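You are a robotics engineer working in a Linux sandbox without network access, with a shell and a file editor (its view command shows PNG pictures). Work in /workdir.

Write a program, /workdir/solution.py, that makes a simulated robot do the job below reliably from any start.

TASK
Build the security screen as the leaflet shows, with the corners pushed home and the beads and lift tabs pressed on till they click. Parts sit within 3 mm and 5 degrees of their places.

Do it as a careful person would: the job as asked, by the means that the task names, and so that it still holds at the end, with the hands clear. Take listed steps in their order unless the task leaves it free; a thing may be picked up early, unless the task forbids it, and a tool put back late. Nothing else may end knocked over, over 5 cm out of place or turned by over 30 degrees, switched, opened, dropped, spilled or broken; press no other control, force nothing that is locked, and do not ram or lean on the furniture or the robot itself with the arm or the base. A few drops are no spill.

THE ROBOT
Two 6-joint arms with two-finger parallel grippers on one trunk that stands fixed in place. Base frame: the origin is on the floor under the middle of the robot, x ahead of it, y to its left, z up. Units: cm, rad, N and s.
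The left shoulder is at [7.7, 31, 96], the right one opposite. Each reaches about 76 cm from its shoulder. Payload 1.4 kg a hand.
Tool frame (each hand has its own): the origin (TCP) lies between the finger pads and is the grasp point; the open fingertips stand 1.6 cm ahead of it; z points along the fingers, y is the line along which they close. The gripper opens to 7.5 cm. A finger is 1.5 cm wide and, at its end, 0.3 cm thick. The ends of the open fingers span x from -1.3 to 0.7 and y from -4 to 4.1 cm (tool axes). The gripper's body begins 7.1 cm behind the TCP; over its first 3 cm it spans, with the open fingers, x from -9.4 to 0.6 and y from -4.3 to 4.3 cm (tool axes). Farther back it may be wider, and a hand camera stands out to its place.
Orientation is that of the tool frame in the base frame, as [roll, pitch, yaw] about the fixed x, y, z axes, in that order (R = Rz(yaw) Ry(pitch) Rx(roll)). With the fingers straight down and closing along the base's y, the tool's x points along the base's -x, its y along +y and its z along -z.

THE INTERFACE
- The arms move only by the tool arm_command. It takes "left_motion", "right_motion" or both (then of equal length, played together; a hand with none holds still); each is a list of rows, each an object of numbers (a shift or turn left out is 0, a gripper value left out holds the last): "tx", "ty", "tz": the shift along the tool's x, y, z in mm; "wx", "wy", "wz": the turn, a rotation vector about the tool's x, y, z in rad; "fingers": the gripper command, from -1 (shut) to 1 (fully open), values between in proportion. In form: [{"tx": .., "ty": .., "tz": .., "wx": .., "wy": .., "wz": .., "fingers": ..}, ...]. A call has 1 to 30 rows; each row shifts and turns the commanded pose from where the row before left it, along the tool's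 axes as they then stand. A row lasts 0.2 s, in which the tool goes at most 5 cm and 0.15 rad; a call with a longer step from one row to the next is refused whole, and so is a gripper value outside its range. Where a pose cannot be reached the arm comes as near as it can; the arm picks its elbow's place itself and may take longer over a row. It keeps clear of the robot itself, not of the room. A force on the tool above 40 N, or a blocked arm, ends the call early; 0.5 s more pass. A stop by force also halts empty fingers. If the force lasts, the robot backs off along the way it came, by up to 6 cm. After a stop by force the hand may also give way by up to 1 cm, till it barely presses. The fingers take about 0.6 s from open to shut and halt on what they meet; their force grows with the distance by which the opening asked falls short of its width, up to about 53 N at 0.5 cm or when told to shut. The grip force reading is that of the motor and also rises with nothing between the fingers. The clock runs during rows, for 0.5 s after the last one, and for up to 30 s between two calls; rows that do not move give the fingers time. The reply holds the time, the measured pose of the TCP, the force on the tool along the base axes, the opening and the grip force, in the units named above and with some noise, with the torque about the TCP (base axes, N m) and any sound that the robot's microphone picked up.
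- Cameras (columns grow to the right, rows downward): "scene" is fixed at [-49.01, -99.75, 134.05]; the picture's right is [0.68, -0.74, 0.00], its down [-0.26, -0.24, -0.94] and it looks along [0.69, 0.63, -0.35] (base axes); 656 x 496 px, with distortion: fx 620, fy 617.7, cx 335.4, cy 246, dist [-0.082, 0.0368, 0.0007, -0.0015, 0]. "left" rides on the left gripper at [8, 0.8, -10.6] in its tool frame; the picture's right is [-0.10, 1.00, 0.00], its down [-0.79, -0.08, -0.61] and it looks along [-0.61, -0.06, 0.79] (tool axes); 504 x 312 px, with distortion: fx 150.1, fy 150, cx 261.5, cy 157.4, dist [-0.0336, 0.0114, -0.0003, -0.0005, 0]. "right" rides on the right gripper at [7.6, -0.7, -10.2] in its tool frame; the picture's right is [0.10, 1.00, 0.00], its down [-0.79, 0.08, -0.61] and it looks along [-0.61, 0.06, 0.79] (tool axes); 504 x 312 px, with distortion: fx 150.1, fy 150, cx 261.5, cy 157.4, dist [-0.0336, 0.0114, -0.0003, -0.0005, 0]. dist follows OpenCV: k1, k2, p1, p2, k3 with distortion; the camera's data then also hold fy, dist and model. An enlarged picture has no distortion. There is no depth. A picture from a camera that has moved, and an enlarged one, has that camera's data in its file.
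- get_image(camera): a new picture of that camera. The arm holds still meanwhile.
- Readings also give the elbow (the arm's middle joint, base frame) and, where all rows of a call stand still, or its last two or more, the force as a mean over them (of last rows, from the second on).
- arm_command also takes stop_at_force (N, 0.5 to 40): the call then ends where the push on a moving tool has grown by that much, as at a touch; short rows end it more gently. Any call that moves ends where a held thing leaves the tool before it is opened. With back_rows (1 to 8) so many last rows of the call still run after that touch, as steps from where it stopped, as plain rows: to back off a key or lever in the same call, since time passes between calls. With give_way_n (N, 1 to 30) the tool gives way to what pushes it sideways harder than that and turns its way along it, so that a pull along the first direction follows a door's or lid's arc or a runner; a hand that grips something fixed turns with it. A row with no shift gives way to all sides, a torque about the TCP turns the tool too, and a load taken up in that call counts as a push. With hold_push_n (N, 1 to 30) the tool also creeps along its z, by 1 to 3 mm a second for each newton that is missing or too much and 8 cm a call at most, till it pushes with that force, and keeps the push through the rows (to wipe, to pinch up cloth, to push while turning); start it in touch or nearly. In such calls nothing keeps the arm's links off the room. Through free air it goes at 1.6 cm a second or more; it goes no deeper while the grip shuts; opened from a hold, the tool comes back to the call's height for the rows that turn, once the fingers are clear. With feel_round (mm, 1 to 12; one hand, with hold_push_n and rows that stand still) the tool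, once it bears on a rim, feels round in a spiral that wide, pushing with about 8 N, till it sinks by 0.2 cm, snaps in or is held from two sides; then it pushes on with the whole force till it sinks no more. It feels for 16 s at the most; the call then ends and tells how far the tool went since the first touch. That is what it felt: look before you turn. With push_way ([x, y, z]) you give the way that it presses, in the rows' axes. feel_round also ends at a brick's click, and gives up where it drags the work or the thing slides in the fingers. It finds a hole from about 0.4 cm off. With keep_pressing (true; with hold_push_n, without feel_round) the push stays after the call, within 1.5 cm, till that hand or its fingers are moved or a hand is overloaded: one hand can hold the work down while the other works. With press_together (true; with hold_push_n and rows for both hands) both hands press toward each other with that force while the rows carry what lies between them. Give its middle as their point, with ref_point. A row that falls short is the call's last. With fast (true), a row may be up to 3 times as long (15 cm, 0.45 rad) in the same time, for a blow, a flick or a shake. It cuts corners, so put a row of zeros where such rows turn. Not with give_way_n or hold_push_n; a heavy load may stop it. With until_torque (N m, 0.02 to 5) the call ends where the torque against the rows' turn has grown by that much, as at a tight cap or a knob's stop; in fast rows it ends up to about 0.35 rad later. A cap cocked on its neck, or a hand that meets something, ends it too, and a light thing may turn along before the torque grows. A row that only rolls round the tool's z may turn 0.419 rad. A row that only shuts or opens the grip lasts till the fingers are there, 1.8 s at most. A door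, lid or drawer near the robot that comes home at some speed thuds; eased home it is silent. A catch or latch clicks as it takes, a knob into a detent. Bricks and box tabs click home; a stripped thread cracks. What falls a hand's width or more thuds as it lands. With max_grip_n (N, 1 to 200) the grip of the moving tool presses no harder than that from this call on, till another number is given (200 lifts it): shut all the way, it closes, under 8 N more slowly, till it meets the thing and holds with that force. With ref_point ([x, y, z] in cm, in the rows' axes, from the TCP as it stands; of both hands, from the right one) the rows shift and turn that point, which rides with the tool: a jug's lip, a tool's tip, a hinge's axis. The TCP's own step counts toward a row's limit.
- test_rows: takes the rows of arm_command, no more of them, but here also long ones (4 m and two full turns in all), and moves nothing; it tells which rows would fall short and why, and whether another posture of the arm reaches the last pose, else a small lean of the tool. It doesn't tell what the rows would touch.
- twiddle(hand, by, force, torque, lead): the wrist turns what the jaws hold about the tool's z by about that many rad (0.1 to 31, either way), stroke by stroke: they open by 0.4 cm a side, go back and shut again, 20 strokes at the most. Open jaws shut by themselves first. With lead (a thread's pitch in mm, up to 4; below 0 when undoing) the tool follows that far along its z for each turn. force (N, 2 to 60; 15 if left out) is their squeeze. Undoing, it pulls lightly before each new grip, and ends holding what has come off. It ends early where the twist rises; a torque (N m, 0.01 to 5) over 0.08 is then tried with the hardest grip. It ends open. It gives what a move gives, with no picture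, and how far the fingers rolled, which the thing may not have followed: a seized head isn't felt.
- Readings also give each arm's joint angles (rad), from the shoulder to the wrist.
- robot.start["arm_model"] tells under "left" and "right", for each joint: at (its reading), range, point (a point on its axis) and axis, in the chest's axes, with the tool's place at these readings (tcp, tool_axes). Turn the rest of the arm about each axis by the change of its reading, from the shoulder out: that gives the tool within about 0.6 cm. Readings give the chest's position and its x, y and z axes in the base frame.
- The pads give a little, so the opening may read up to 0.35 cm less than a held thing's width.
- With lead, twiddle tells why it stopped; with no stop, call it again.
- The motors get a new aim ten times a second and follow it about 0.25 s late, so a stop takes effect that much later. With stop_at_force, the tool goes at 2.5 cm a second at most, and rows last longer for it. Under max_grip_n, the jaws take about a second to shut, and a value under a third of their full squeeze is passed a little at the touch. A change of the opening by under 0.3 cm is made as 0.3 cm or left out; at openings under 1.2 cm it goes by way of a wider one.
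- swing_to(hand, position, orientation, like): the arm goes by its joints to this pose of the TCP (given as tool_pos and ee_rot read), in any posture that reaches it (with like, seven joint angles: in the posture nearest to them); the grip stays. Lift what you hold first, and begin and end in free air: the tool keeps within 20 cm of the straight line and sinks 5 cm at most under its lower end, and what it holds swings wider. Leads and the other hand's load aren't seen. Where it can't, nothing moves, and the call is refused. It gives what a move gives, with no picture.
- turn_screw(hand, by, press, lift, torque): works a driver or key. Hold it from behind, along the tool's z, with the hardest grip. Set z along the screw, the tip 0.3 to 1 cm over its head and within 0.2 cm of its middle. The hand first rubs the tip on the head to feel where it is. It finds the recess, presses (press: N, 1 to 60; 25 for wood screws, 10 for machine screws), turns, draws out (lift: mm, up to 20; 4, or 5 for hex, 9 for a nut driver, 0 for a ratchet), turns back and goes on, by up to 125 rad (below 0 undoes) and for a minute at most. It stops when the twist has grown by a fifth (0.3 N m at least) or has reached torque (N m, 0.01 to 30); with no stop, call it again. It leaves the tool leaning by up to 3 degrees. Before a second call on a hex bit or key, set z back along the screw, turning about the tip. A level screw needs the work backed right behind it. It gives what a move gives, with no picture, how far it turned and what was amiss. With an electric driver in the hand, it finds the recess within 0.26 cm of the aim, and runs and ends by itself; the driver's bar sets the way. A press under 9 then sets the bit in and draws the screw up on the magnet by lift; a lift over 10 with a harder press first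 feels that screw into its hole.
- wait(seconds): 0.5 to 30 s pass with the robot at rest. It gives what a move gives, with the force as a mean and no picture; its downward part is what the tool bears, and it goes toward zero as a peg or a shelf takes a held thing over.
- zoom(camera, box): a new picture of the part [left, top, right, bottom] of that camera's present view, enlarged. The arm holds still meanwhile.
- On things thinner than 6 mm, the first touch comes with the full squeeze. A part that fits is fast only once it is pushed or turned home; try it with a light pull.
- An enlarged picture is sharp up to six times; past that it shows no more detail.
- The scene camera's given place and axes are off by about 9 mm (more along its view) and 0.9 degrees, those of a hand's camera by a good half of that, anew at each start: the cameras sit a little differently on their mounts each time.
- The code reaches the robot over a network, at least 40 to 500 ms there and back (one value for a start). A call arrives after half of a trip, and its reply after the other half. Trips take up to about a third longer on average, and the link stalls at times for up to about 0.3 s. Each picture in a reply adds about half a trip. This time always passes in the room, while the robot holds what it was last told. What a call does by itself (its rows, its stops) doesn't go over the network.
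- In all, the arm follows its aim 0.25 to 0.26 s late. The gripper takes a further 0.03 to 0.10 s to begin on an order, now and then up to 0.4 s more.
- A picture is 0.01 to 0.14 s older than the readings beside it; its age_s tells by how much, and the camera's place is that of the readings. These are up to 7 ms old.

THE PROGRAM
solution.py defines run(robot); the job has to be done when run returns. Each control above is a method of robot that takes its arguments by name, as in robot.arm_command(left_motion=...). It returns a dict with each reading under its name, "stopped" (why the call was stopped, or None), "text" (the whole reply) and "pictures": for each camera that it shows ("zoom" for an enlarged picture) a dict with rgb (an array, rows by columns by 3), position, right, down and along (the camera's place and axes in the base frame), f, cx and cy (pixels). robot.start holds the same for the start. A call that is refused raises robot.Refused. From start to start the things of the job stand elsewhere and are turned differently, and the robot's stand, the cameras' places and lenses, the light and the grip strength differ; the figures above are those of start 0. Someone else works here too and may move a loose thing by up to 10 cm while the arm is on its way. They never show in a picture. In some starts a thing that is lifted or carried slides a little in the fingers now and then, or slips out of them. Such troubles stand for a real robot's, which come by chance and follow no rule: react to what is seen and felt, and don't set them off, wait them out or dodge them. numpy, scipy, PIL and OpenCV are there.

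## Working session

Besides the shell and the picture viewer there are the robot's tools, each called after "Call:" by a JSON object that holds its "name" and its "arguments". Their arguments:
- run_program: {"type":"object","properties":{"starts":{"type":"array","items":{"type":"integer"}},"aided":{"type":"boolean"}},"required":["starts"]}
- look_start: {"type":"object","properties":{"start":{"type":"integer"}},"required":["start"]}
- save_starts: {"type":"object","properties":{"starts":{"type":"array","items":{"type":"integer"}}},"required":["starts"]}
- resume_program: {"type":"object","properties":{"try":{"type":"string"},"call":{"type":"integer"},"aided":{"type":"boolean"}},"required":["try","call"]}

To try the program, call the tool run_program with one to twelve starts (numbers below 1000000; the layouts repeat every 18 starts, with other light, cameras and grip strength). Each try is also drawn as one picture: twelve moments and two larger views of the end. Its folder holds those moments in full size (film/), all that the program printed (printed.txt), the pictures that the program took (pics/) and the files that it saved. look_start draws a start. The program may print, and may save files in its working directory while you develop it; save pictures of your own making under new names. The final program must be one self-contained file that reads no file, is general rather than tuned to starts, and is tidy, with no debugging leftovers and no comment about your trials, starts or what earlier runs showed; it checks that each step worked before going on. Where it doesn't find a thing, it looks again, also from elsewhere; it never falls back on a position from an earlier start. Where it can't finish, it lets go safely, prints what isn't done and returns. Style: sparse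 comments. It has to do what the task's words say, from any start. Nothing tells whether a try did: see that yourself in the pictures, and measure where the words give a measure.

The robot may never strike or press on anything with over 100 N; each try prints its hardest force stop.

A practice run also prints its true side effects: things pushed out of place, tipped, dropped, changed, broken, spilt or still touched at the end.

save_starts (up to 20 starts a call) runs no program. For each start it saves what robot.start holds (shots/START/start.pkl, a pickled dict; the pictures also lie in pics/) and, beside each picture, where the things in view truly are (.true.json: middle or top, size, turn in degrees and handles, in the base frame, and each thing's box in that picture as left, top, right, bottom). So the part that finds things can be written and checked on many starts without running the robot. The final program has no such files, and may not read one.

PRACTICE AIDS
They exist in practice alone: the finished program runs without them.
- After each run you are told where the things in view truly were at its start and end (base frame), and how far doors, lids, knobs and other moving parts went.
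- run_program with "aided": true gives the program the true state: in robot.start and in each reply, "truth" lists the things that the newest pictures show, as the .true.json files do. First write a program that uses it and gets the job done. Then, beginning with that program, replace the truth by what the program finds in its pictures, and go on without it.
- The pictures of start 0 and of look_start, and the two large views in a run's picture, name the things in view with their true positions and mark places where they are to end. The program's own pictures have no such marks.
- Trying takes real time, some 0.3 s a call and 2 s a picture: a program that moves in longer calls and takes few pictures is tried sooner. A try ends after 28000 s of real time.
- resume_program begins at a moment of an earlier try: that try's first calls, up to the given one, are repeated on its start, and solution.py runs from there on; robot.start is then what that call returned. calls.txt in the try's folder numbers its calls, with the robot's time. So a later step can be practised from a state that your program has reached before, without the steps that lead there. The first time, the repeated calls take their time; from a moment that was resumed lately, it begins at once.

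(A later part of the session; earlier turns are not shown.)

```bash
cd /workdir && cat src/j_find.py src/i_handle.py
```

```text
# ---------------------------------------------------------------- finding things

KIT = {"studded rail": 1, "top rail": 1, "short rail": 2, "corner": 4, "short bead": 2, "black bead": 1,
       "brown bead": 1, "tab": 2, "fence": 1, "stand": 1, "mesh": 1}
CELL, PLAN = 0.25, (272, 576)
CELLS = grid((16, 84, CELL), (-72, 72, CELL), TOP + 1).reshape(*PLAN, 3)
# Each paint's tone against the table's, how thin a patch of it may be (cells), and what it may be part of.
PATCHES = [((0, 0, 0), 0, ()),
           ((0.82, 0.21, 0.13), 4, ("top rail", "short rail")),
           ((0.25, 0.17, 0.19), 4, ("corner",)),
           ((0.3, 0.46, -0.16), 3, ("fence", "stand", "brown bead")),
           ((-0.48, 0.16, 0.16), 3, ("short bead", "black bead")),
           ((-0.03, -0.2, 0.6), 3, ("tab",))]
SHADOW = (-0.62, 0.06, -0.01)
TAB_LIES = [np.eye(4), pose((0, 1, 0.8), rot((PI / 2, 0, 0))), pose((-1, 0, 1.4), rot((0, PI / 2, 0)))]
LONGER = {"short rail": [("top rail", -3.5), ("top rail", 3.5)], "short bead": [("black bead", -2.3), ("black bead", 2.3)]}
IN_STAND = pose((0, 0.1, 8.95), rot((PI / 2, 0, 0)))
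# From where the left hand looks the table over: position, heading, tilt. The right hand mirrors them.
LOOKOUTS = [((30, 30, 96), 0, 0), ((38, 45, 96), 0.9, 0.1), ((52, 40, 99), 0.5, 0.55), ((47, 30, 96.5), 0, 0.25),
            ((45, 32, 96), -1.5, 0.1), ((48, 12, 99), -0.2, 0.5), ((38, 8, 96), -0.9, 0.1), ((30, 15, 96), -0.3, -0.05)]


def at_level(eye, points, level):
    """Where the lines of sight through those points cross that level."""
    return eye + (points - eye) * ((level - eye[2]) / (points[..., 2:] - eye[2]))


class Chart:
    """A picture redrawn as a plan of the table, with each cell's tone against that of the table round it."""

    def __init__(self, picture, camera, screens):
        self.camera, self.local = camera, apply(inv(camera), CELLS)
        pixels = picture.pixels(self.local)
        seen = (self.local[..., 2] > 3) & picture.shows(pixels, 1) & (unit(camera[:3, 3] - CELLS)[..., 2] > 0.55)
        seen[seen] = trace(camera, picture.rays(pixels[seen]), screens)[0] > self.local[seen, 2]
        tones = picture.tones(picture.sample(pixels))
        green = seen & (tones[..., 1] < -0.1) & (tones[..., 2] > -0.45)
        table = np.median(tones[green], axis=0) if green.any() else NOMINAL[TABLE]
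        for lightness in (0, 3, 3):
            weight = (seen * np.exp(-norm((tones - table) * [lightness, 12, 10]) ** 2) + 1e-6)[::4, ::4, None]
            means = cv2.GaussianBlur(np.dstack([tones[::4, ::4] * weight, weight]), (0, 0), 3)
            table = cv2.resize(means[..., :3] / means[..., 3:], PLAN[::-1])
        self.seen, self.tones = seen, tones - table

    def patches(self, known, shadows):
        """Each new patch of one paint: what it may be, its cells in camera axes, and whether all of it is in view."""
        tones = [tone for tone, _, _ in PATCHES] + [SHADOW] * shadows
        kinds = np.argmin([norm((self.tones - tone) * [0.35, 1, 1]) for tone in tones], axis=0)
        kinds *= self.seen
        kinds[kinds > 0] *= trace(self.camera, (self.local / self.local[..., 2:])[kinds > 0], known, 0.15)[1] < 0
        rim = ndimage.binary_dilation(~self.seen)
        for kind, (_, thin, names) in enumerate(PATCHES[1:], 1):
            labels = ndimage.label(ndimage.binary_opening(kinds == kind, np.ones((thin, thin))))[0]
            for label, part in enumerate(ndimage.find_objects(labels), 1):
                cells = labels[part] == label
                if 2.5 < cells.sum() * CELL ** 2 < 150:
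                    yield names, self.local[part][cells], not rim[part][cells].any()

    def leaflet(self):
        """The pose that best puts paper inside the leaflet's lower edge and corners, and table outside them."""
        paper = np.where(self.seen, np.clip((self.tones[..., 1] - 0.13) * 15, -1, 1), 0)
        inner = np.vstack([grid((1, 2), (-20, 21, 2)), grid((0.5, 3, 0.25), (-20, 21, 40))])
        outer = np.vstack([grid((-2, -1), (-20, 21, 2)), grid((0, 2.5, 0.25), (-23.5, 24, 47))])
        places, best = grid((55, 80), (-30, 31), TOP), (0.5, None)
        for yaw in np.arange(-0.3, 0.31, 0.04):
            dots = places[:, None] + np.vstack([inner, outer]) @ rot(yaw * UP).T
            index = ((dots - CELLS[0, 0])[..., :2] / CELL).astype(int).clip(0, np.array(PLAN) - 1)
            scores = (paper[index[..., 0], index[..., 1]] * np.repeat([1, -1], len(inner))).mean(1)
            if scores.max() > best[0]:
                best = scores.max(), pose(places[scores.argmax()], rot(yaw * UP))
        return best[1]


def guesses(names, patch, eye):
    """The ways in which the named things could lie so as to be seen as that patch."""
    found = []
    for name in names:
        for lie in TAB_LIES if name == "tab" else [np.eye(4)]:
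            dots = apply(lie, SHAPES[name].dots)
            height = min(dots[:, 2].max(), HEIGHT + 2 * (name == "stand")) - 0.2
            cells = at_level(eye, patch[::3], TOP + height)[:, :2]
            centre = cells.mean(0)
            yaw = np.arctan2(*np.linalg.svd(cells - centre, full_matrices=False)[2][0, ::-1])
            face = grid((-11, 11.1, 0.4), (-2.8, 4.5, 0.4))
            face = face[SHAPES[name].gap(apply(inv(lie), [face + 0.1 * UP, face + 0.8 * UP])).min(0) < 0]
            for side in (-1, 0, 1) if name == "stand" else (0,):
                shown = face[face[:, 1] * side >= 0]
                poses = [flat(*centre, yaw + turn, TOP) @ pose(-shown.mean(0) * [1, 1, 0]) for turn in np.arange(24) * PI / 12]
                gaps = [cdist(apply(T, shown)[:, :2], cells) for T in poses]
                misses = np.array([np.sqrt(np.mean(gap.min(0) ** 2) + np.mean(gap.min(1) ** 2)) for gap in gaps])
                best = (misses <= np.roll(misses, 1)) & (misses <= np.roll(misses, -1)) | (name == "tab")
                step, end = (3, 24) if name == "tab" else (1, 24 if name in RAILS + ("corner",) else 12)
                found += [(misses[i], name, poses[i] @ lie) for i in range(0, end, step) if best[i]]
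    least = min(miss for miss, _, _ in found)
    found = [(name, T) for miss, name, T in found if miss < min(least + 0.2, 0.75)]
    return found + [(longer, T @ pose(end * X_AXIS)) for name, T in found for longer, end in LONGER.get(name, ())]


def shading(picture, camera, pixels, bodies, screens):
    """How uneven in tone the faces of the bodies and the table are, and what share of the first is not table."""
    rays = picture.rays(pixels)
    depth, first = trace(camera, rays, bodies + screens)
    tones, own = picture.tones(picture.rgb[pixels[:, 1], pixels[:, 0]]) * [1, 1.5, 1.5], first == 0
    if own.sum() < 20 or (first < 0).sum() < 20:
        return 1, 0
    hits = apply(inv(bodies[0].T) @ camera, rays[own] * (depth[own, None] - 0.02))
    faces = np.where(first < 0, 6, 7)
    faces[own] = bodies[0].shape.gap(hits[:, None] + 0.01 * np.vstack([np.eye(3), -np.eye(3)])).argmax(1)
    spread = sum(norm(tones[faces == face] - np.median(tones[faces == face], axis=0)).sum() for face in set(faces))
    return spread / len(pixels), (norm((tones[own] - np.median(tones[first < 0], axis=0)) * [0.4, 1, 1]) > 0.17).mean()


Trial = namedtuple("Trial", "merit score filled body world")


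class Finder(Handler):
    def missing(self):
        return [name for name, count in KIT.items() if len(self.world.named(name)) < count]

    def survey(self):
        """Looks the table over from above everything that may stand on it."""
        for hand in self.world.hands:
            self.world.calibrate_camera(hand)
            self.park(hand)
        for hand in self.world.hands:
            for (x, y, z), heading, tilt in LOOKOUTS:
                self.travel(hand, pose((x, y * hand.out, z), facing(heading * hand.out, tilt)))
                for body in self.world.bodies:
                    self.world.doubt([body], 0.15, 0.01)
                self.scan(hand)
            self.park(hand)

    def find_missing(self):
        """Follows up the leads on what is missing, and then searches the whole table."""
        world, visits = self.world, []
        while wanted := {PAINT[name] for name in self.missing()}:
            if len(visits) == 30:
                raise Failed("the %s can't be found" % self.missing()[0])
            leads = np.reshape([spot for paint, spot in world.leads if paint in wanted], (-1, 3))
            if world.named("fence"):
                leads = leads[self.on_table(leads)]
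            spots = np.vstack([leads, grid((36, 61, 24), (-45, 46, 30), TOP)])
            promise = (cdist(spots, leads) < 6) @ (0.97 ** np.arange(len(leads))[::-1]) + 0.1
            spot = spots[np.argmax(promise * 0.25 ** sum(norm(spots - visited) < 8 for visited, _ in visits))]
            eyes = [eye for visited, eye in visits if norm(spot - visited) < 8]
            hand = world.left if spot[1] > (0, -20, 20)[len(eyes) % 3] else world.right
            self.vantage(hand, np.vstack([leads[norm(leads - spot) < 10], around(spot, 12)]), eyes)
            self.scan(hand, len(eyes) % 2 == 0)
            visits.append((spot, hand.camera[:3, 3]))
        world.leads = []

    def scan(self, hand, shadows=False):
        """Looks for things that are not known yet, with or without telling shadows from black things."""
        world = self.world
        self.inspect(hand, [])
        wide = world.pictures[0]
        chart = Chart(wide, hand.camera, world.screens(hand) + [ROBOT] + world.named("mesh", "leaflet"))
        if not world.named("leaflet") and (T := chart.leaflet()) is not None:
            self.identify(hand, wide, [("leaflet", T)])
        for names, local, whole in chart.patches(world.bodies, shadows):
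            patch, eye = apply(hand.camera, local), hand.camera[:3, 3]
            wanted = {name.replace("studded", "top") for name in self.missing()} & set(names)
            if not wanted or (trace(hand.camera, local / local[:, 2:], world.bodies, 0.5)[1] < 0).mean() < 0.6:
                continue
            count = len(world.bodies)
            if whole and (world.named("stand") or "short bead" not in names) and (options := guesses(names, patch, eye)):
                self.identify(hand, world.shoot(hand, np.vstack([patch, around(patch.mean(0), 6)]), 4), options)
            world.leads += [(paint, patch.mean(0)) for paint in {PAINT[name] for name in wanted}]
            for body in world.bodies[count:]:
                world.leads = [lead for lead in world.leads if body.shape.gap(apply(inv(body.T), lead[1])) > 2]

    def identify(self, hand, picture, options):
        """Fits each option to the picture, and takes the best in if the picture leaves no doubt about it."""
        world, trials, before, wanted = self.world, [], self.world.saved(), self.missing() + ["leaflet"]
        screens = world.bodies + world.screens(hand)
        corners = picture.pixels(np.vstack([apply(inv(hand.camera) @ T, SHAPES[name].points) for name, T in options]))
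        region = cv2.fillConvexPoly(np.zeros(picture.rgb.shape[:2], np.uint8), cv2.convexHull(corners.astype(np.int32)), 1)
        pixels = np.argwhere(cv2.dilate(region, np.ones((15, 15))))[:, ::-1]
        pixels = self.random.permutation(pixels)[:2500]
        for name, T in options:
            bodies = [Body(name, T)] + [Body("mesh", T @ IN_STAND)] * (name == "stand")
            world.spot(hand, bodies, 0.3 + 0.6 * (name in FIXTURES), 0.2 if name in ("corner", "tab") else 0.02)
            if bodies[1:]:
                world.doubt(bodies[1:], 0.2, 0.02, lying=False)
            world.fit(hand, [picture], bodies, screens)
            score, _, evidence = world.agreement(hand, [picture], bodies)
            blotch, filled = shading(picture, hand.camera, pixels, bodies, screens)
            trials.append(Trial(score * evidence / blotch ** 3, score, filled, bodies[0], world.saved()))
            world.restore(before)
        best = max(trials, key=lambda trial: trial.merit)
        body = best.body
        rival = max([t.merit for t in trials if cdist(t.body.points, body.points).min(1).max() > 0.5], default=0)
        world.restore(best.world)
        if body.name == "top rail":
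            studs = self.studs(hand, picture, body)
            body.name = "studded rail" if studs > 0.2 else "top rail" if studs < 0.08 else None
            body.shape = SHAPES[body.name or "top rail"]
        score, filled = (0.28, 0.95) if body.name == "leaflet" else (0.55, 0.8)
        if not (best.score > score and best.filled > filled and best.merit > 1.6 * rival and body.name in wanted):
            world.restore(before)

    def studs(self, hand, picture, rail):
        """How much more the top of a long rail is spotted where the studs would be than elsewhere."""
        spots = grid((-9, 10, 3), (0, 1), HEIGHT + 0.1)[:, None] + grid((-0.6, 0.61, 0.1), (-0.4, 0.41, 0.1))
        light = picture.tones(picture.sample(picture.pixels(apply(inv(hand.camera) @ rail.T, spots))))[..., 0]
        spotted = np.ptp(light.reshape(7, 13, 9), axis=1).max(1)
        return spotted[[1, 5]].mean() - np.median(spotted)


# ---------------------------------------------------------------- taking things up and laying them down

def around(point, radius=4.0):
    return np.asarray(point) + radius * np.array([(1, 0, 0), (-1, 0, 0), (0, 1, 0), (0, -1, 0)])


def raised(T, height=HOVER):
    T = np.array(T)
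    T[..., 2, 3] += height
    return T


class Handler(Planner):
    def __init__(self, world):
        super().__init__(world)
        self.parts = {}

    @property
    def bench(self):
        """Axes at the fence's middle: x away from the robot, y along the fence."""
        fence = self.world.named("fence")[0].T
        return fence @ flat(0, 0, PI / 2 * np.sign(fence[0, 1]))

    def on_table(self, points):
        return (abs(apply(inv(self.bench), points)[..., :2] - (14, 0)) < (24, 59)).all(-1)

    def footprint(self, body, T=None):
        return self.load_dots(body, body.T if T is None else T)[:, :2]

    def in_the_way(self, dots, margin, ignore=()):
        """The groups that lie within that margin of those places on the table."""
        tree = cKDTree(dots[:, :2])
        return [b for b in self.world.bodies if b.parent is None and b not in ignore
                and tree.query(self.footprint(b))[0].min() < margin]

    def fitting(self, body, grips):
        """The grips in which only the pads touch the body's group."""
        group, keep = body.group, []
        for grip in grips:
            dots = np.vstack([HAND_BALLS, finger_dots(grip.width + 0.3)])
            if gap_to(carry((body.T @ grip.rel)[None], dots), group, 0.5)[0] > 0.1:
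                keep.append(grip)
        return keep

    def usable(self, hand, grips, T, ignore):
        """The grips that the hand can have, and rise from, with their body at T."""
        keep = []
        for opening in {grip.opening for grip in grips}:
            alike = [grip for grip in grips if grip.opening == opening]
            poses = T @ np.array([grip.rel for grip in alike])
            gaps = [self.clearance(hand, raised(poses, z), opening, ignore, partner=False) for z in (0, HOVER)]
            keep += [grip for grip, low, high in zip(alike, *gaps) if low > CLEAR and high > 0.6]
        return keep

    def effort(self, hand, grips, poses):
        """For each pose of the body and each grip, its cost, which grows towards the joints' limits."""
        q, room = hand.joints(np.reshape(poses, (-1, 1, 4, 4)) @ np.array([grip.rel for grip in grips]))
        room = np.minimum(room, q[..., 2] - hand.chain.low[2] - 0.22)
        return np.where(room > 0.04, 0.12 / np.maximum(room, 0.04), np.inf) + [grip.cost / 2 for grip in grips]

    def best_way(self, body, hand, grips, goals, ignore=()):
        """The cost, grip and goal with which the hand best brings the body to one of the goals."""
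        group = body.group
        grips = self.usable(hand, grips, body.T, group + list(ignore))
        ways = [(np.inf, None, None)]
        for goal in goals:
            for grip in self.usable(hand, grips, goal, group + list(ignore)):
                ways.append((self.effort(hand, [grip], [body.T, goal]).sum(), grip, goal))
        return min(ways, key=lambda way: way[0])

    def free_places(self, body, upright=None, keep_off=None, count=1500):
        """Poses in which the body would lie clear of all else, and what each costs."""
        base = body.T if upright is None else upright
        dots = self.footprint(body, base)
        centre = dots.mean(0)
        spots = apply(self.bench, self.random.uniform((-9, -50, 0), (28, 58, 0), (count, 3)))
        turns = self.random.uniform(-PI, PI, count) * self.random.choice([0.2, 1], count)
        moves = np.array([flat(x, y, turn) @ pose((*-centre, 0)) for (x, y, _), turn in zip(spots, turns)])
        dots = dots[np.unique(np.floor(dots / 1.2), axis=0, return_index=True)[1]]
        placed = carry(moves, np.c_[dots, np.full(len(dots), TOP)])
        fine = self.on_table(placed).all(1)
        cost = 0.02 * norm(spots[:, :2] - centre)
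        for other in self.world.bodies:
            if other.parent is None and other is not body:
                gap = cKDTree(self.footprint(other)).query(placed[..., :2], distance_upper_bound=12)[0].min(1)
                fine &= gap > (7 if other.name in ("mesh", "leaflet") else 2.6)
                cost += 3 / (gap + 0.1) ** 2
        if keep_off is not None:
            fine &= cKDTree(keep_off[:, :2]).query(placed[..., :2])[0].min(1) > 3.8
        cost += 6 * (cKDTree(self.reserved[:, :2]).query(placed[..., :2])[0].min(1) < 3.8)
        return (moves @ base)[fine], cost[fine]

    def relay(self, body, wanted, keep_off=None):
        """Lays the body somewhere free, if possible where one of the wanted (hand, grips) can take it."""
        poses, cost = self.free_places(body, keep_off=keep_off)
        group, grips = body.group, self.fitting(body, all_grips(body))
        onward = np.min([self.effort(hand, some, poses).min(1) for hand, some in wanted], axis=0)
        central = 12 + 0.3 * norm(apply(inv(self.bench), poses[:, :3, 3])[:, :2])
        choices = []
        for hand in self.world.hands:
            now = self.usable(hand, grips, body.T, group)
            if now:
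                total = cost + np.minimum(onward, central)
                total += (self.effort(hand, now, poses) + self.effort(hand, now, body.T)).min(1)
                choices += [(total[i], i, hand, now) for i in np.argsort(total)[:25] if total[i] < np.inf]
        fallback = None
        for _, i, hand, now in sorted(choices, key=lambda choice: choice[0]):
            grip = self.best_way(body, hand, now, [poses[i]])[1]
            if grip and (onward[i] > central[i] or any(self.usable(h, some, poses[i], group) for h, some in wanted)):
                fallback = hand, grip, poses[i]
                break
            fallback = fallback or grip and (hand, grip, poses[i])
        if not fallback:
            return self.rake(body)
        hand, grip, goal = fallback
        self.pick(hand, body, grip)
        self.put(hand, goal)

    def rake(self, body):
        """Hooks the fingertips behind a part that can't be gripped, and draws it towards the arm."""
        world, dots, choices = self.world, apply(body.T, body.shape.dots), []
        loose = [b for b in world.named(*LOOSE) if b not in self.parts.values()]
        for hand, turn, aside, (side, tilt) in itertools.product(world.hands, np.arange(-4, 5) * 0.35, (0, -3, 3, -7, 7), HOOKS):
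            heading = np.arctan2(*(body.middle - hand.chain.base)[1::-1]) + turn
            axes = flat(*body.middle[:2], heading) @ pose(aside * Y_AXIS)
            local, stroke = apply(inv(axes), dots), -9 * axes[:3, 0]
            if abs(local[:, 1]).min() > 0.8:
                continue
            behind = local[abs(local[:, 1]) < 2, 0].max() + 0.9 + np.tan(tilt + 0.15)
            R, width = (facing(heading - side * PI / 2, 0, side * tilt), 0.3) if side else (facing(heading, tilt), 2.5)
            T = tips_at(apply(axes, behind * X_AXIS), R, 0.4)
            path = [shifted(T, share * stroke + z * UP) for share, z in ((0.25, 0), (0.5, 0), (0.75, 0), (1, 0), (1, HOVER))]
            if (self.clearance(hand, [T, raised(T)], width, partner=False).min() > CLEAR
                    and self.clearance(hand, path, width, loose, partner=False).min() > CLEAR):
                swept = self.in_the_way(np.vstack([dots + share * stroke for share in np.linspace(0, 0.9, 6)]), 1.0)
                cost = self.effort(hand, [Grip(ORIGIN, 0, 0)], T).sum() + abs(turn) + 0.1 * abs(aside) + tilt
                cost += sum(1 if b in loose else 20 for b in swept) + self.random.uniform(0, 0.5)
                choices.append((cost, hand, T, width, stroke, swept))
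        if choices:
            _, hand, T, width, stroke, swept = min(choices, key=lambda choice: choice[0])
            rel = inv(body.T) @ T
            self.travel(hand, raised(T), width)
            world.doubt([body], 0.25, 0.025)
            self.inspect(hand, [body], around(T[:3, 3], 5))
            T = body.T @ rel
            for goal in (raised(T, 2), T, shifted(T, stroke), shifted(T, 0.85 * stroke + HOVER * UP)):
                hand.line(goal, 0.7)
            for moved in [b for b in swept if b in loose]:
                moved.rel = shifted(moved.T, 0.7 * stroke)
                world.forget(moved)
        raise Failed("the %s could not be gripped where it lay" % body.name)

    def take(self, body, goals, grips=None, hands=None, ignore=()):
        """Gets the body into a hand that can bring it to one of the goals, by way of the table if need be."""
        group = body.group
        grips = self.fitting(body, grips or all_grips(body))
        hands = hands or self.world.hands
        for _ in range(4):
            (_, grip, goal), hand = min(((self.best_way(body, h, grips, goals, ignore), h) for h in hands),
                                        key=lambda way: way[0][0])
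            if grip:
                self.pick(hand, body, grip)
                return hand, goal
            wanted = [(h, self.usable(h, grips, goal, group + list(ignore))) for h in hands for goal in goals]
            wanted = [(h, some) for h, some in wanted if some]
            if not wanted:
                break
            self.relay(body, wanted, self.footprint(body, goals[0]))
        raise Failed("no grip brings the %s to its place" % body.name)

    def clear(self, dots, ignore=()):
        """Moves loose parts off those places."""
        for _ in range(10):
            loose = [b for b in self.in_the_way(dots, 2.6, ignore) if b.name not in FIXTURES + ("mesh",)]
            if not loose:
                return
            body = min(loose, key=lambda b: b.middle[0])
            self.relay(body, [(self.world.left, self.fitting(body, all_grips(body)))], dots)
        raise Failed("the work place can't be cleared")

    def inspect(self, hand, bodies, *subjects, wide=True):
        """Looks, and makes sure that those bodies are where they are taken to be."""
        world, known, lost = self.world, [body.rel for body in bodies], []
        world.look(hand, *subjects, wide=wide)
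        for body, before in zip(bodies, known):
            lying = body.name != "mesh" and (body.parent is None or body.points[:, 2].min() < TOP + 0.6)
            for spread in (0.3, 0.9, 0.3, 0):
                score, amount, _ = world.agreement(hand, world.pictures, [body])
                steady = norm(between(before, body.rel) * [1, 1, 1, 4, 4, 4]) < 0.25
                if amount < 2 or not spread or steady and score > 0.55:
                    break
                before = body.rel
                world.refit(hand, [body], spread, lying)
            built_in = "mesh" in self.parts and body in self.parts.values()
            if score < 0.35 and amount >= 2 and body.name in LOOSE and not built_in:
                lost.append(body)
        strays = world.strays(hand) if wide and world.bodies else []
        for body in lost + [b for b in strays if b not in [*bodies, *self.parts.values()] and b.name in LOOSE]:
            world.forget(body)
        if lost:
            raise Failed("the %s is not where it was" % lost[0].name)

    def pick(self, hand, body, grip, lift=HOVER):
        self.travel(hand, raised(body.T @ grip.rel), grip.opening)
        self.world.doubt(body.group, 0.25, 0.025)
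        self.inspect(hand, [body], around(apply(body.T @ grip.rel, (0, 0, 1)), 5))
        doubtful = self.world.agreement(hand, self.world.pictures, [body])[0] < 0.55
        try:
            self.grasp(hand, body, grip, lift)
        except Failed:
            if doubtful and not hand.held and body.name in LOOSE and body not in self.parts.values():
                self.world.forget(body)
            raise

    def grasp(self, hand, body, grip, lift=HOVER):
        T = body.T @ grip.rel
        hand.line(raised(T, 2))
        hand.settle(raised(T, 2), 0.25, 2)
        hand.glide(raised(T, 0.05))
        if hand.settle(T, 0.1, 4) > 0.3 and hand.settle(T, 0.25, 3) > 0.35:
            raise Failed("the fingers met something at the %s" % body.name)
        self.close_on(hand, body, grip.width)
        self.world.look(hand, around(apply(hand.T, (0, 0, 1)), 6), wide=False)
        if lift:
            hand.line(raised(hand.T, lift), 1.0)

    def close_on(self, hand, body, width):
        T = hand.T
        try:
            hand.set_width(0)
            gripped = -0.4 < hand.width - width < 0.2
        except Failed:
            hand.line(raised(T, 0.2), 0.4)
            gripped = False
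        if not gripped:
            hand.set_width(width + 1.4)
            raise Failed("the fingers missed the %s" % body.name)
        self.world.hold(hand, body)
        hand.grip_width = hand.width

    def bring(self, hand, goal, height=HOVER, others=()):
        """Carries the held body to above that pose, and sees how it sits in the fingers there."""
        self.travel(hand, raised(goal @ inv(hand.held.rel), height))
        self.check_load(hand, height, others)

    def check_load(self, hand, height=HOVER, others=()):
        body = hand.held
        if abs(hand.width - hand.grip_width) > 0.3:
            raise Failed("the %s slipped from the fingers" % body.name)
        self.world.doubt(body.group, 0.08, 0.01, lying=False)
        self.inspect(hand, [body, *others], np.vstack([around(apply(hand.T, (0, 0, 1)) - z * UP, 6) for z in (0, height)]))

    def lower(self, hand, goal, within=0.12):
        T = goal @ inv(hand.held.rel)
        hand.line(raised(T, 1.8))
        hand.glide(raised(T, 0.05))
        if hand.settle(T, within, 4) > 0.85:
            raise Failed("the %s met something on its way down" % hand.held.name)

    def release(self, hand, level=TOP, spare=1.4, others=()):
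        body = hand.held
        hand.set_width(hand.width + spare)
        self.world.let_go(hand, level)
        hand.line(raised(hand.T), 1.2)
        self.inspect(hand, [body, *others], around(hand.T[:3, 3] - (HOVER + 1) * UP, 6))

    def put(self, hand, goal, slide=(0, 0, 0)):
        """Lays the held body down and slides it the last of the way."""
        start = shifted(goal, -np.array(slide))
        self.bring(hand, start)
        self.lower(hand, start)
        if any(slide):
            hand.line(goal @ inv(hand.held.rel), 0.3)
            hand.settle(goal @ inv(hand.held.rel), 0.08, 2)
        self.release(hand)

    def set_aside(self, hand):
        """Lowers the held body on to a free place until it is felt to rest."""
        body = hand.held
        if hand.T[2, 3] < TOP + 5:
            hand.line(raised(hand.T), 1.0)
        poses, cost = self.free_places(body, resting(body, body.T))
        tools = poses[np.argsort(cost)] @ inv(body.rel)
        fine = np.minimum(*[self.clearance(hand, raised(tools, z), OPEN, partner=False) for z in (0.3, 5)]) > CLEAR
        if not fine.any():
            raise Failed("there is no place for the %s" % body.name)
        self.travel(hand, raised(tools[fine][0], 5))
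        for height in np.arange(2.5, -1.1, -0.4):
            hand.line(raised(tools[fine][0], height), 0.8)
            if hand.push[2] < -3:
                break
```

```bash
cd /workdir && cat tools/lg tools/steps tools/m3 dev.py tools/replay.py tools/ck.py exp/trace.py exp/steps.py | head -260
```

```text
#!/bin/bash
# lg RUN FROM TO [pattern] [width]
awk -F'[][ ]' -v a=$2 -v b=$3 '$2>=a && $2<=b' /workdir/runs/$1/log.txt | grep -E "${4:-.}" | grep -vE "  joint" | sed -E 's/ +/ /g; s/\[ /[/g' | cut -c1-${5:-150}
#!/bin/bash
# steps RUN : call number at which each step really began, and failures
grep -E "STEP|FAILED|END" /workdir/runs/$1/log.txt | awk '{k=$1; if (NR>1 && (k!=p || prev~/FAILED/)) print prev; prev=$0; p=k} END{print prev}' | sed -E 's/^\[([0-9]+) [0-9]+\] === STEP ([0-9]+).*/\2@\1/; s/^\[([0-9]+) [0-9]+\] FAILED (.*)/<F@\1 \2>/' | tr '\n' ' '; echo
#!/bin/bash
cd /workdir; a=(); b=(); i=0; for r in "$@"; do if ((i++%2)); then a+=($r); else b+=($r); fi; done
(timeout 570 python3 tools/m3.py "${a[@]}" 2>&1 | tail -14 > /tmp/o1 &  timeout 570 python3 tools/m3.py "${b[@]}" 2>&1 | tail -14 > /tmp/o2; wait); cat /tmp/o1 /tmp/o2 | sed -E 's/ +/ /g; s/could not be gripped where it lay/RAKE/g' | cut -c1-330
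import glob,os
os.environ['OPENBLAS_NUM_THREADS']='1'
import cv2; cv2.setNumThreads(1)
OFFLINE=True
for _f in sorted(glob.glob('/workdir/src/*.py'))+['/workdir/harness.py']: exec(compile(open(_f).read(),_f,'exec'))
import json,sys,pickle,time
from montage import montage
def truth_things(s):
    th={}
    for c in ['scene','left','right']:
        for t in json.load(open(f'/workdir/shots/{s}/pics/000_{c}.true.json'))['things']: th[(t['name'],tuple(t['centre']))]=t
    return list(th.values())
class Fake:
    def __init__(s,n): s.start=pickle.load(open(f'/workdir/shots/{n}/start.pkl','rb'))
def records(run):
    f=open(glob.glob(f'/workdir/runs/{run}*/rec.pkl')[0],'rb'); out=[]
    while True:
        try: out.append(pickle.load(f))
        except Exception: return out
def decoded(r):
    return dict(r,pictures={c:dict(p,rgb=cv2.imdecode(p['rgb'],1)) for c,p in r['pictures'].items()})
COL={WHITE:(230,230,230),GREY:(140,140,140),BLACK:(20,20,20),BROWN:(30,70,140),BLUE:(220,90,30),WOOD:(70,150,200),MESH:(60,60,60),PAPER:(150,190,200),UNKNOWN:(200,100,200)}
def topview(bodies,k=6,hands=(),label=''):
    im=np.full((int(75*k),int(140*k),3),(85,120,80),np.uint8)
    px=lambda p:(np.c_[70-p[:,1],85-p[:,0]]*k).astype(np.int32)
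    for v in range(10,90,10): cv2.line(im,*map(tuple,px(np.array([[v,-70],[v,70]])).tolist()),(100,135,95)); cv2.putText(im,str(v),(0,int((85-v)*k)),0,0.35,(255,255,255))
    for v in range(-60,70,10): cv2.line(im,*map(tuple,px(np.array([[10,v],[85,v]])).tolist()),(100,135,95)); cv2.putText(im,str(v),(int((70-v)*k),10),0,0.35,(255,255,255))
    for b in sorted(bodies,key=lambda b:b.points[:,2].max()):
        for s in b.shape.solids:
            h=cv2.convexHull(px(apply(b.T,s.points))); cv2.fillPoly(im,[h],COL[b.paint]); cv2.polylines(im,[h],True,(0,0,0))
    for h in hands:
        for b in arm_balls(h,h.true_q[None],h.T[None])[0]: cv2.circle(im,tuple(px(b[None])[0].tolist()),int(b[3]*k),(0,200,255))
    cv2.putText(im,label,(30,30),0,0.6,(255,255,255))
    return im
def each(run):
    f=open(glob.glob(f'/workdir/runs/{run}*/rec.pkl')[0],'rb'); n=-1
    while True:
        try: r=pickle.load(f)
        except Exception: return
        n+=1; yield (n,*r)
exec(open('/workdir/dev.py').read())
class Diverged(Exception): pass
class Replay:
    Refused=RuntimeError
    def __init__(s,run,last=1e9): s.it=each(run); s.start=decoded(next(s.it)[3]); s.last=s.start; s.end=last; Rec.n=0
    def __getattr__(s,name):
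        if name.startswith('_'): raise AttributeError(name)
        def f(**k):
            n,nm,kk,r=next(s.it); Rec.n=n
            if nm!=name or n>s.end: raise Diverged(n)
            s.last=r
            return decoded(r)
        return f
exec(open('/workdir/mock.py').read())
def load(run,ck):
    "Job from a checkpoint, on the mock robot"
    class R: pass
    r=R(); b=load_checkpoint(f'/workdir/runs/{run}/ck/{ck}*',r); m=Mock(r.start); b.world.robot=m
    for h in b.world.hands: h.robot=m; m.T[h.side]=h.command=h.read; m.w[h.side]=h.width; h.clicked=h.swaying=False
    return b

import functools
def _fmt(a):
    if isinstance(a, Body): return '<%s %s>' % (a.name, a.middle[:2].round(1))
    if isinstance(a, Hand): return a.side
    if isinstance(a, Grip): return 'grip(w%.1f c%.1f at %s tilt %.0f)' % (a.width, a.cost, a.rel[:3, 3].round(1), np.arcsin(-a.rel[2, 0]) / DEG)
    if isinstance(a, np.ndarray): return 'T(%s yaw %.0f)' % (a[:3, 3].round(1), yaw_of(a) / DEG) if a.shape == (4, 4) else str(a) if a.size < 7 else '..'
    if isinstance(a, (list, tuple)): return '[%s]' % ','.join(map(_fmt, a)) if len(a) < 4 else '[..%d]' % len(a)
    if isinstance(a, float): return '%.2f' % a
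    return str(a)
def traced(cls, *names):
    for n in names:
        def wrap_(f, n=n):
            @functools.wraps(f)
            def g(self, *a, **k):
                log(n, *map(_fmt, a)); return f(self, *a, **k)
            return g
        if hasattr(cls, n): setattr(cls, n, wrap_(getattr(cls, n)))
def after(cls, n):
    def deco(h):
        f = getattr(cls, n)
        def g(self, *a, **k):
            r = f(self, *a, **k); h(self, r, *a, **k); return r
        setattr(cls, n, g)
    return deco
D6 = np.array([1, 1, 1, 57.3, 57.3, 57.3])
traced(Job, 'vantage', 'touch', 'push_in', 'pick', 'put', 'relay', 'slide_on', 'hover', 'rake', 'recover', 'stand_up', 'take_out', 'set_aside')
_fit = World.fit
def fit(self, hand, pictures, *a, **k):
    before = {b: b.T for b in self.bodies}; T = hand.T
    r = _fit(self, hand, pictures, *a, **k)
    if not a and not k:
        log('   fit', hand.side, between(T, hand.T) * D6, *['%s %s' % (b.name, between(t, b.T) * D6) for b, t in before.items() if norm(between(t, b.T) * [1, 1, 1, 6, 6, 6]) > 0.1])
        if not globals().get('OFFLINE'): snap(self, hand, hand.side[0])
    return r
World.fit = fit
@after(World, 'agreement')
def _(self, r, hand, pictures, bodies, *a, **k):
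    if sys._getframe(2).f_code.co_name == 'inspect': log('   agree', bodies[0].name, '%.2f %.0f' % r[:2])
@after(Hand, 'settle')
def _(self, r, T, *a, **k): log('   settle', between(T, self.T) * D6, 'push', self.push)
@after(Hand, 'press')
def _(self, r, T, force, *a, **k):
    L = sys._getframe(2).f_locals
    log('   press %.1f' % norm(force), 'off', between(L.get('T', T), self.T) * D6, 'push', self.push, 'w %.2f' % self.width)
@after(Hand, 'ramp')
def _(self, r, *a, **k):
    F = sys._getframe(2)
    if F.f_code.co_name == 'slide_on':
        L = F.f_locals
        log('   slide plays', (L['plays'] * [1, 1, 57.3]).ravel(), 'moved %.2f wig %d stride %.2f' % (L['moved'], L['wiggle'], L['stride']), 'err', between(L['aim'], self.T) * D6, 'push', self.push)
def report(b):
    for j in JOINTS:
        if j[0] in b.parts and j[1] in b.parts: log('   joint', j, b.play(*j) * [1, 1, 57.3])
    tell_truth(b.world.robot, *b.parts.values())
@after(Builder, 'view_frame')
def _(self, r, *a): log('   view gaps', np.array([self.play(*j)[0] for j in JOINTS if set(j) <= set(self.parts)]), 'skew %.2f' % self.skew() if len(self.parts) > 7 else '', [self.play(*j)[1].round(2) for j in joints_across('top rail') if set(j) <= set(self.parts)])
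@after(Hand, 'bear_down')
def _(self, r, *a): log('   bear', apply(self.T, (0, 0, TIP)), 'push', self.push)
@after(MeshLayer, 'overhang')
def _(self, r, *a): log('   overhang', r * [1, 1, 57.3], np.array(_cov[-8:])); tell_truth(self.world.robot, self.parts['mesh'])
_cov = []
@after(MeshLayer, 'covered')
def _(self, r, *a): _cov.append(r)
@after(MeshLayer, 'rub_in')
def _(self, r, *a): log('   rubbed', apply(self.world.left.T, (0, 0, TIP)), 'push', self.world.left.push)
@after(MeshLayer, 'first_workable')
def _(self, r, mesh, plans): log('   mesh plan', np.array(r[1] or (0, 0, 0)) * [1, 1, 57.3], 'slope', (r[2] or 0) / DEG, 'cost %.1f' % r[0])
@after(MeshLayer, 'watch_mesh')
def _(self, r, mesh, *a): log('   mesh miss', self.mesh_miss(mesh).ravel(), 'edge z', apply(mesh.T, [(-11.85, -8.35, 0), (-11.85, 8.35, 0), (11.85, 0, 0)])[:, 2]); tell_truth(self.world.robot, mesh)
traced(World, 'forget')
_ident = Finder.identify
def identify(self, hand, picture, options):
    n = len(self.world.bodies); _ident(self, hand, picture, options)
    log('   identify', sorted({o[0] for o in options}), options[0][1][:2, 3], '->', _fmt(self.world.bodies[n:]))
    if not globals().get('OFFLINE'): cv2.imwrite('ov/%04d_id.jpg' % Rec.n, overlay(picture, hand.camera, self.world.bodies, self.world.screens(hand), 1))
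Finder.identify = identify
os.makedirs('ov', exist_ok=True)

class Enough(Exception): pass
_perform, _run = Job.perform, run
def perform(self, step, *seat):
    n = Rec.n; i = self.steps().index((step, *seat)); robot = self.world.robot
    if Rec.n > 2400 or time.process_time() > 2500 or _S['fails'] > 8: raise Enough()
    if not _S.get('found'):
        self.find_missing(); _S['found'] = 1; checkpoint('found', self, robot)
        robot.get_image(camera='scene'); tell_truth(robot, *self.world.bodies)
    log('=== STEP', i, step.__name__, seat, 'cpu %.0f' % time.process_time())
    try: _perform(self, step, *seat)
    except Failed as e:
        log('FAILED', i, e); _S['fails'] += 1; checkpoint('fail', self, robot); raise
    except Exception:
        log(traceback.format_exc()); checkpoint('crash', self, robot); raise
    if Rec.n > n: report(self); checkpoint('s%d' % (i + 1), self, robot)
Job.perform = perform
_S = {'fails': 0}
def run(robot):
    try: _run(Rec(robot)); log('END cpu %.0f' % time.process_time())
    except Enough: print('enough')
    except Exception: log(traceback.format_exc()); print(traceback.format_exc()[-300:])
```

```bash
cd /workdir && tools/lg 029_start56 625 760 "view gaps|slide plays|push_in|pick|settle|FAILED|STEP" 220; echo; tools/lg 029_start60 780 1010 "view gaps|slide plays|push_in|pick|FAILED|STEP" 220
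```

```text
[631 600] === STEP 8 fit_top () cpu 42
[638 605] view gaps [0.02 0.01 0.01 -0. 3.36 0. 3.54 0.01] skew -1.41 [np.float64(1.64), np.float64(1.43)]
[638 605] pick left <short rail [38.6 43.4]> grip(w2.0 c0.0 at [-4.4 0. 2.1] tilt 7) 0
[643 612] settle [0.03 -0.05 0.02 0.19 -0.22 -0.06] push [0.04 -0.03 -1.69]
[648 617] settle [0.25 0.26 0.16 0.07 -0.16 0.21] push [0.3 0.27 -1.77]
[649 618] settle [0.21 0.02 0.05 0.18 -0.27 -0.23] push [0.28 0.07 -0.58]
[656 623] settle [-0.05 -0.1 -0.04 -0.08 0.04 -0. ] push [-0.18 0.19 -0.69]
[668 631] view gaps [0. 0.01 -0.01 0.01 3.36 -0.01 3.53 -0. ] skew -1.58 [np.float64(1.52), np.float64(1.42)]
[668 631] push_in top rail
[668 631] pick left <top rail [51.4 33.1]> grip(w2.0 c0.0 at [0. -0. 2.] tilt -0) 0
[673 640] settle [-0.06 -0.02 0.01 0.01 -0.08 0.14] push [0.2 -0.62 -1.53]
[677 643] settle [-0.05 0.02 -0.01 -0. 0.21 0.13] push [0.35 -0.01 -1.11]
[683 650] settle [0.01 -0.04 0.06 -0.05 -0.06 -0.11] push [0.33 -0.2 -1.26]
[692 662] slide plays [3.37 0.26 0.1 3.62 0.1 -0.7 ] moved 0.00 wig 0 stride 0.92 err [0.38 0.19 -0.03 0.06 -0.74 0.57] push [-0.2 -0.19 -0.98]
[696 663] slide plays [2.71 0.21 -0.61 3.28 -0. -1.59] moved 0.53 wig 0 stride 0.26 err [-0.21 0.03 -0.12 0.05 0.41 0.3 ] push [0.03 -0.15 -0.61]
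[700 665] slide plays [2.39 0.25 -0.33 2.85 0.02 -1.44] moved 0.46 wig 0 stride 0.00 err [0.08 0.17 -0.01 -0.25 -0.01 0.47] push [0.09 -0.06 -1.01]
[704 667] slide plays [2.38 0.26 -0.17 2.74 -0.01 -1.24] moved -0.09 wig 0 stride 0.00 err [-0.05 0.04 -0.07 -0.07 0.24 0.21] push [0.09 -0.01 -0.62]
[708 669] slide plays [2.38 0.26 -0.17 2.76 -0.01 -1.31] moved 0.04 wig 0 stride 0.00 err [-0.01 0.04 -0.04 -0.04 0.19 -0.04] push [0.32 -0.14 -0.92]
[712 671] slide plays [2.45 0.22 0.23 2.66 -0.04 -0.92] moved 0.00 wig 0 stride 0.00 err [-0.08 0. -0.11 0.08 0.06 -0.18] push [0.11 -0.08 -0.29]
[716 673] slide plays [2.47 0.17 0.31 2.64 -0.11 -0.76] moved 0.08 wig 0 stride 0.30 err [-0.04 -0.04 -0.04 -0.08 0.14 -0.13] push [0.22 -0.02 -0.52]
[720 675] slide plays [2.18 0.1 0.62 2.2 -0.2 -0.55] moved 0.34 wig 0 stride 0.30 err [0.18 -0.05 -0.06 0.02 -0.31 -0.26] push [-0.04 0.07 -0.07]
[724 677] slide plays [2.17 0.11 0.72 2.18 -0.19 -0.61] moved 0.12 wig 1 stride 0.30 err [0.26 0.01 -0.01 0.03 -0.54 -0.11] push [-0.32 0.05 0.01]
[728 678] slide plays [2.19 0. 0.88 2.2 -0.22 -0.77] moved 0.04 wig 0 stride 0.30 err [0.06 0.01 -0.03 -0.07 -0.41 0.07] push [-0.48 0.15 0.1 ]
[732 680] slide plays [2.15 0.03 0.69 2.2 -0.2 -1.26] moved 0.24 wig 1 stride 0.30 err [0.07 -0.09 -0.01 0.12 -0.07 0.11] push [-0.48 0.11 0.33]
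[736 682] slide plays [2.22 0.01 0.71 2.19 -0.19 -1.28] moved 0.23 wig -1 stride 0.30 err [0.12 -0.05 -0.02 0.02 -0.04 0.25] push [-0.57 0.18 0.34]
[740 684] slide plays [2.23 0.04 0.72 2.2 -0.16 -1.38] moved 0.18 wig 1 stride 0.30 err [-0.05 -0.02 -0.01 0.07 -0.11 -0.01] push [-0.69 0.1 0.52]
[744 686] slide plays [2.21 0. 0.84 2.2 -0.13 -1.38] moved 0.35 wig -1 stride 0.30 err [-0.22 -0.12 -0.11 -0.13 0.49 -0.26] push [-0.29 0.25 0.6 ]
[753 692] FAILED 8 the top does not go on

[780 760] slide plays [0.55 0. 0. ] moved 0.52 wig 0 stride 0.60 err [0. 0.04 0.03 -0.12 -0.07 0.07] push [-0.33 0.7 -0.79]
[787 765] === STEP 8 fit_top () cpu 51
[794 770] view gaps [0.02 0.1 0.02 0.93 2.52 -0. 3.4 -0.01] skew -0.58 [np.float64(1.54), np.float64(0.13)]
[794 770] pick left <short rail [39.9 8.3]> grip(w2.0 c0.0 at [4.4 0. 2.1] tilt 7) 0
[821 791] view gaps [0.03 0.11 0.02 1.01 2.52 -0. 3.34 -0.02] skew -0.59 [np.float64(1.53), np.float64(0.44)]
[821 791] pick left <short rail [39.9 8.1]> grip(w2.0 c0.0 at [4.4 -0. 2.1] tilt 7) 0
[847 810] view gaps [0.03 0.14 0.02 1.08 2.52 -0.01 3.26 -0.01] skew -0.46 [np.float64(1.51), np.float64(0.72)]
[847 810] pick left <short rail [40.4 32.4]> grip(w2.0 c0.0 at [-4.4 -0. 2.1] tilt 7) 0
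[872 829] view gaps [0.03 0.09 0.02 1.09 2.52 0.01 3.26 -0.01] skew -0.48 [np.float64(1.11), np.float64(0.71)]
[872 829] pick left <short rail [40.4 32.6]> grip(w2.0 c0.0 at [-4.4 0. 2.1] tilt 7) 0
[893 847] push_in top rail
[893 847] pick left <top rail [52. 20.8]> grip(w2.0 c0.0 at [0.1 0. 2.1] tilt 7) 0
[915 871] slide plays [2.43 0.23 -5.78 3.59 -0.36 -4.41] moved 0.00 wig 0 stride 0.30 err [0.09 -0.01 0.02 -0.04 -0.26 0.67] push [0.44 0.16 -1.77]
[920 874] slide plays [3.02 0.57 -1.96 2.49 -0.07 -0.89] moved 0.21 wig 0 stride 0.00 err [-0.02 0.17 -0. 0.01 -0.34 0.38] push [-0.01 0.03 -1.16]
[924 875] slide plays [3.11 0.64 -1.54 2.38 -0.02 -0.58] moved 0.03 wig 0 stride -0.07 err [-0.04 0.18 -0.1 -0.1 -0.02 0.1 ] push [-0.14 0.05 -0.77]
[928 877] slide plays [3.24 0.62 -1.21 2.36 -0.05 -0.2 ] moved -0.02 wig 0 stride -0.09 err [0.01 0.01 -0.02 0.05 -0.12 -0.29] push [-0.21 0.12 -0.89]
[932 878] slide plays [3.48 0.42 -0.44 2.27 -0.19 0.74] moved -0.10 wig 0 stride 0.00 err [-0.03 0.08 -0.04 0.04 0.02 -0.31] push [-0.17 0.03 -0.84]
[936 880] slide plays [3.42 0.39 -0.59 2.27 -0.22 0.85] moved 0.04 wig 0 stride 0.00 err [-0. -0.03 -0.06 0.06 0.02 -0.59] push [-0.14 0.01 -0.82]
[940 881] slide plays [3.45 0.31 -0.35 2.24 -0.31 1.08] moved 0.00 wig 0 stride 0.30 err [0.28 -0.03 -0.03 0.06 -0.18 -0.43] push [-0.09 -0.07 -0.9 ]
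[944 883] slide plays [3.42 0.31 -0.38 2.23 -0.34 1.12] moved 0.02 wig 0 stride 0.30 err [0.24 -0.04 0.01 0.06 -0.62 -0.51] push [-0.55 -0.12 -0.68]
[948 884] slide plays [3.36 0.31 -0.38 2.18 -0.38 0.99] moved 0.06 wig 0 stride 0.30 err [0.06 -0.06 -0.04 -0.09 -0.17 0.25] push [-0.52 -0.12 -0.62]
[952 886] slide plays [3. 0.32 -1.13 2.16 -0.45 0.05] moved 0.24 wig 0 stride 0.30 err [0.23 -0.07 0.02 0.05 -0.49 0.3 ] push [-0.63 -0.12 -0.51]
[956 887] slide plays [2.96 0.28 -1.02 2.15 -0.47 0.01] moved 0.06 wig 0 stride 0.30 err [-0.12 0.03 -0.03 0.07 0.24 0.37] push [-0.38 -0.16 -0.76]
[960 888] slide plays [2.45 0.3 -1.12 2.19 -0.42 -0.26] moved 0.42 wig 1 stride 0.30 err [0.2 -0.03 -0. 0.06 0.06 -0.06] push [-0.26 -0.21 -0.67]
[964 890] slide plays [2.47 0.31 -0.6 2.15 -0.47 0.31] moved 0.10 wig -1 stride 0.30 err [0.07 0.01 -0.01 0.04 -0.06 -0.26] push [-0.25 -0.25 -0.75]
[968 892] slide plays [2.22 0.37 -0.52 2.17 -0.42 0.58] moved 0.23 wig 1 stride 0.30 err [0.2 -0.04 0. -0.08 -0.42 -0.48] push [-0.66 -0.23 -0.35]
[972 893] slide plays [2.17 0.4 -0.63 2.15 -0.45 0.49] moved 0.10 wig -1 stride 0.30 err [0.07 0.01 -0.02 -0.11 -0.29 0.1 ] push [-0.68 -0.22 -0.64]
[976 895] slide plays [2.04 0.42 -0.91 2.17 -0.41 0.08] moved 0.23 wig 1 stride 0.30 err [0.21 -0.05 -0.02 -0.08 -0.64 -0.28] push [-1.22 -0.12 -0.18]
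[980 896] slide plays [2.07 0.44 -0.83 2.17 -0.41 0.07] moved 0.08 wig -1 stride 0.30 err [-0.01 0.02 -0.01 -0.05 -0.3 -0.08] push [-1.25 -0.16 -0.04]
[984 898] slide plays [2.06 0.44 -0.64 2.16 -0.34 0.17] moved 0.31 wig 1 stride 0.30 err [0. 0.04 -0.05 -0.01 0.17 0.27] push [-1.07 -0.2 -0.08]
[988 899] slide plays [2.03 0.12 -0.65 2.16 -0.35 -0.62] moved 0.30 wig -1 stride 0.30 err [0.15 -0.16 0.01 -0.01 -0.21 -0.01] push [-1.05 -0.1 -0.4 ]
[992 901] slide plays [2.07 0.23 -0.83 2.15 -0.33 -0.5 ] moved 0.14 wig 1 stride 0.30 err [0.17 0.01 0.04 -0.12 -0.18 0.12] push [-1.15 -0.16 -0.32]
[996 902] slide plays [2.08 0.28 -0.93 2.14 -0.33 -0.43] moved 0.13 wig -1 stride 0.30 err [-0.06 0.02 -0.03 0. 0.09 0.05] push [-1.07 -0.17 -0.26]
[1005 907] FAILED 8 the top does not go on
```

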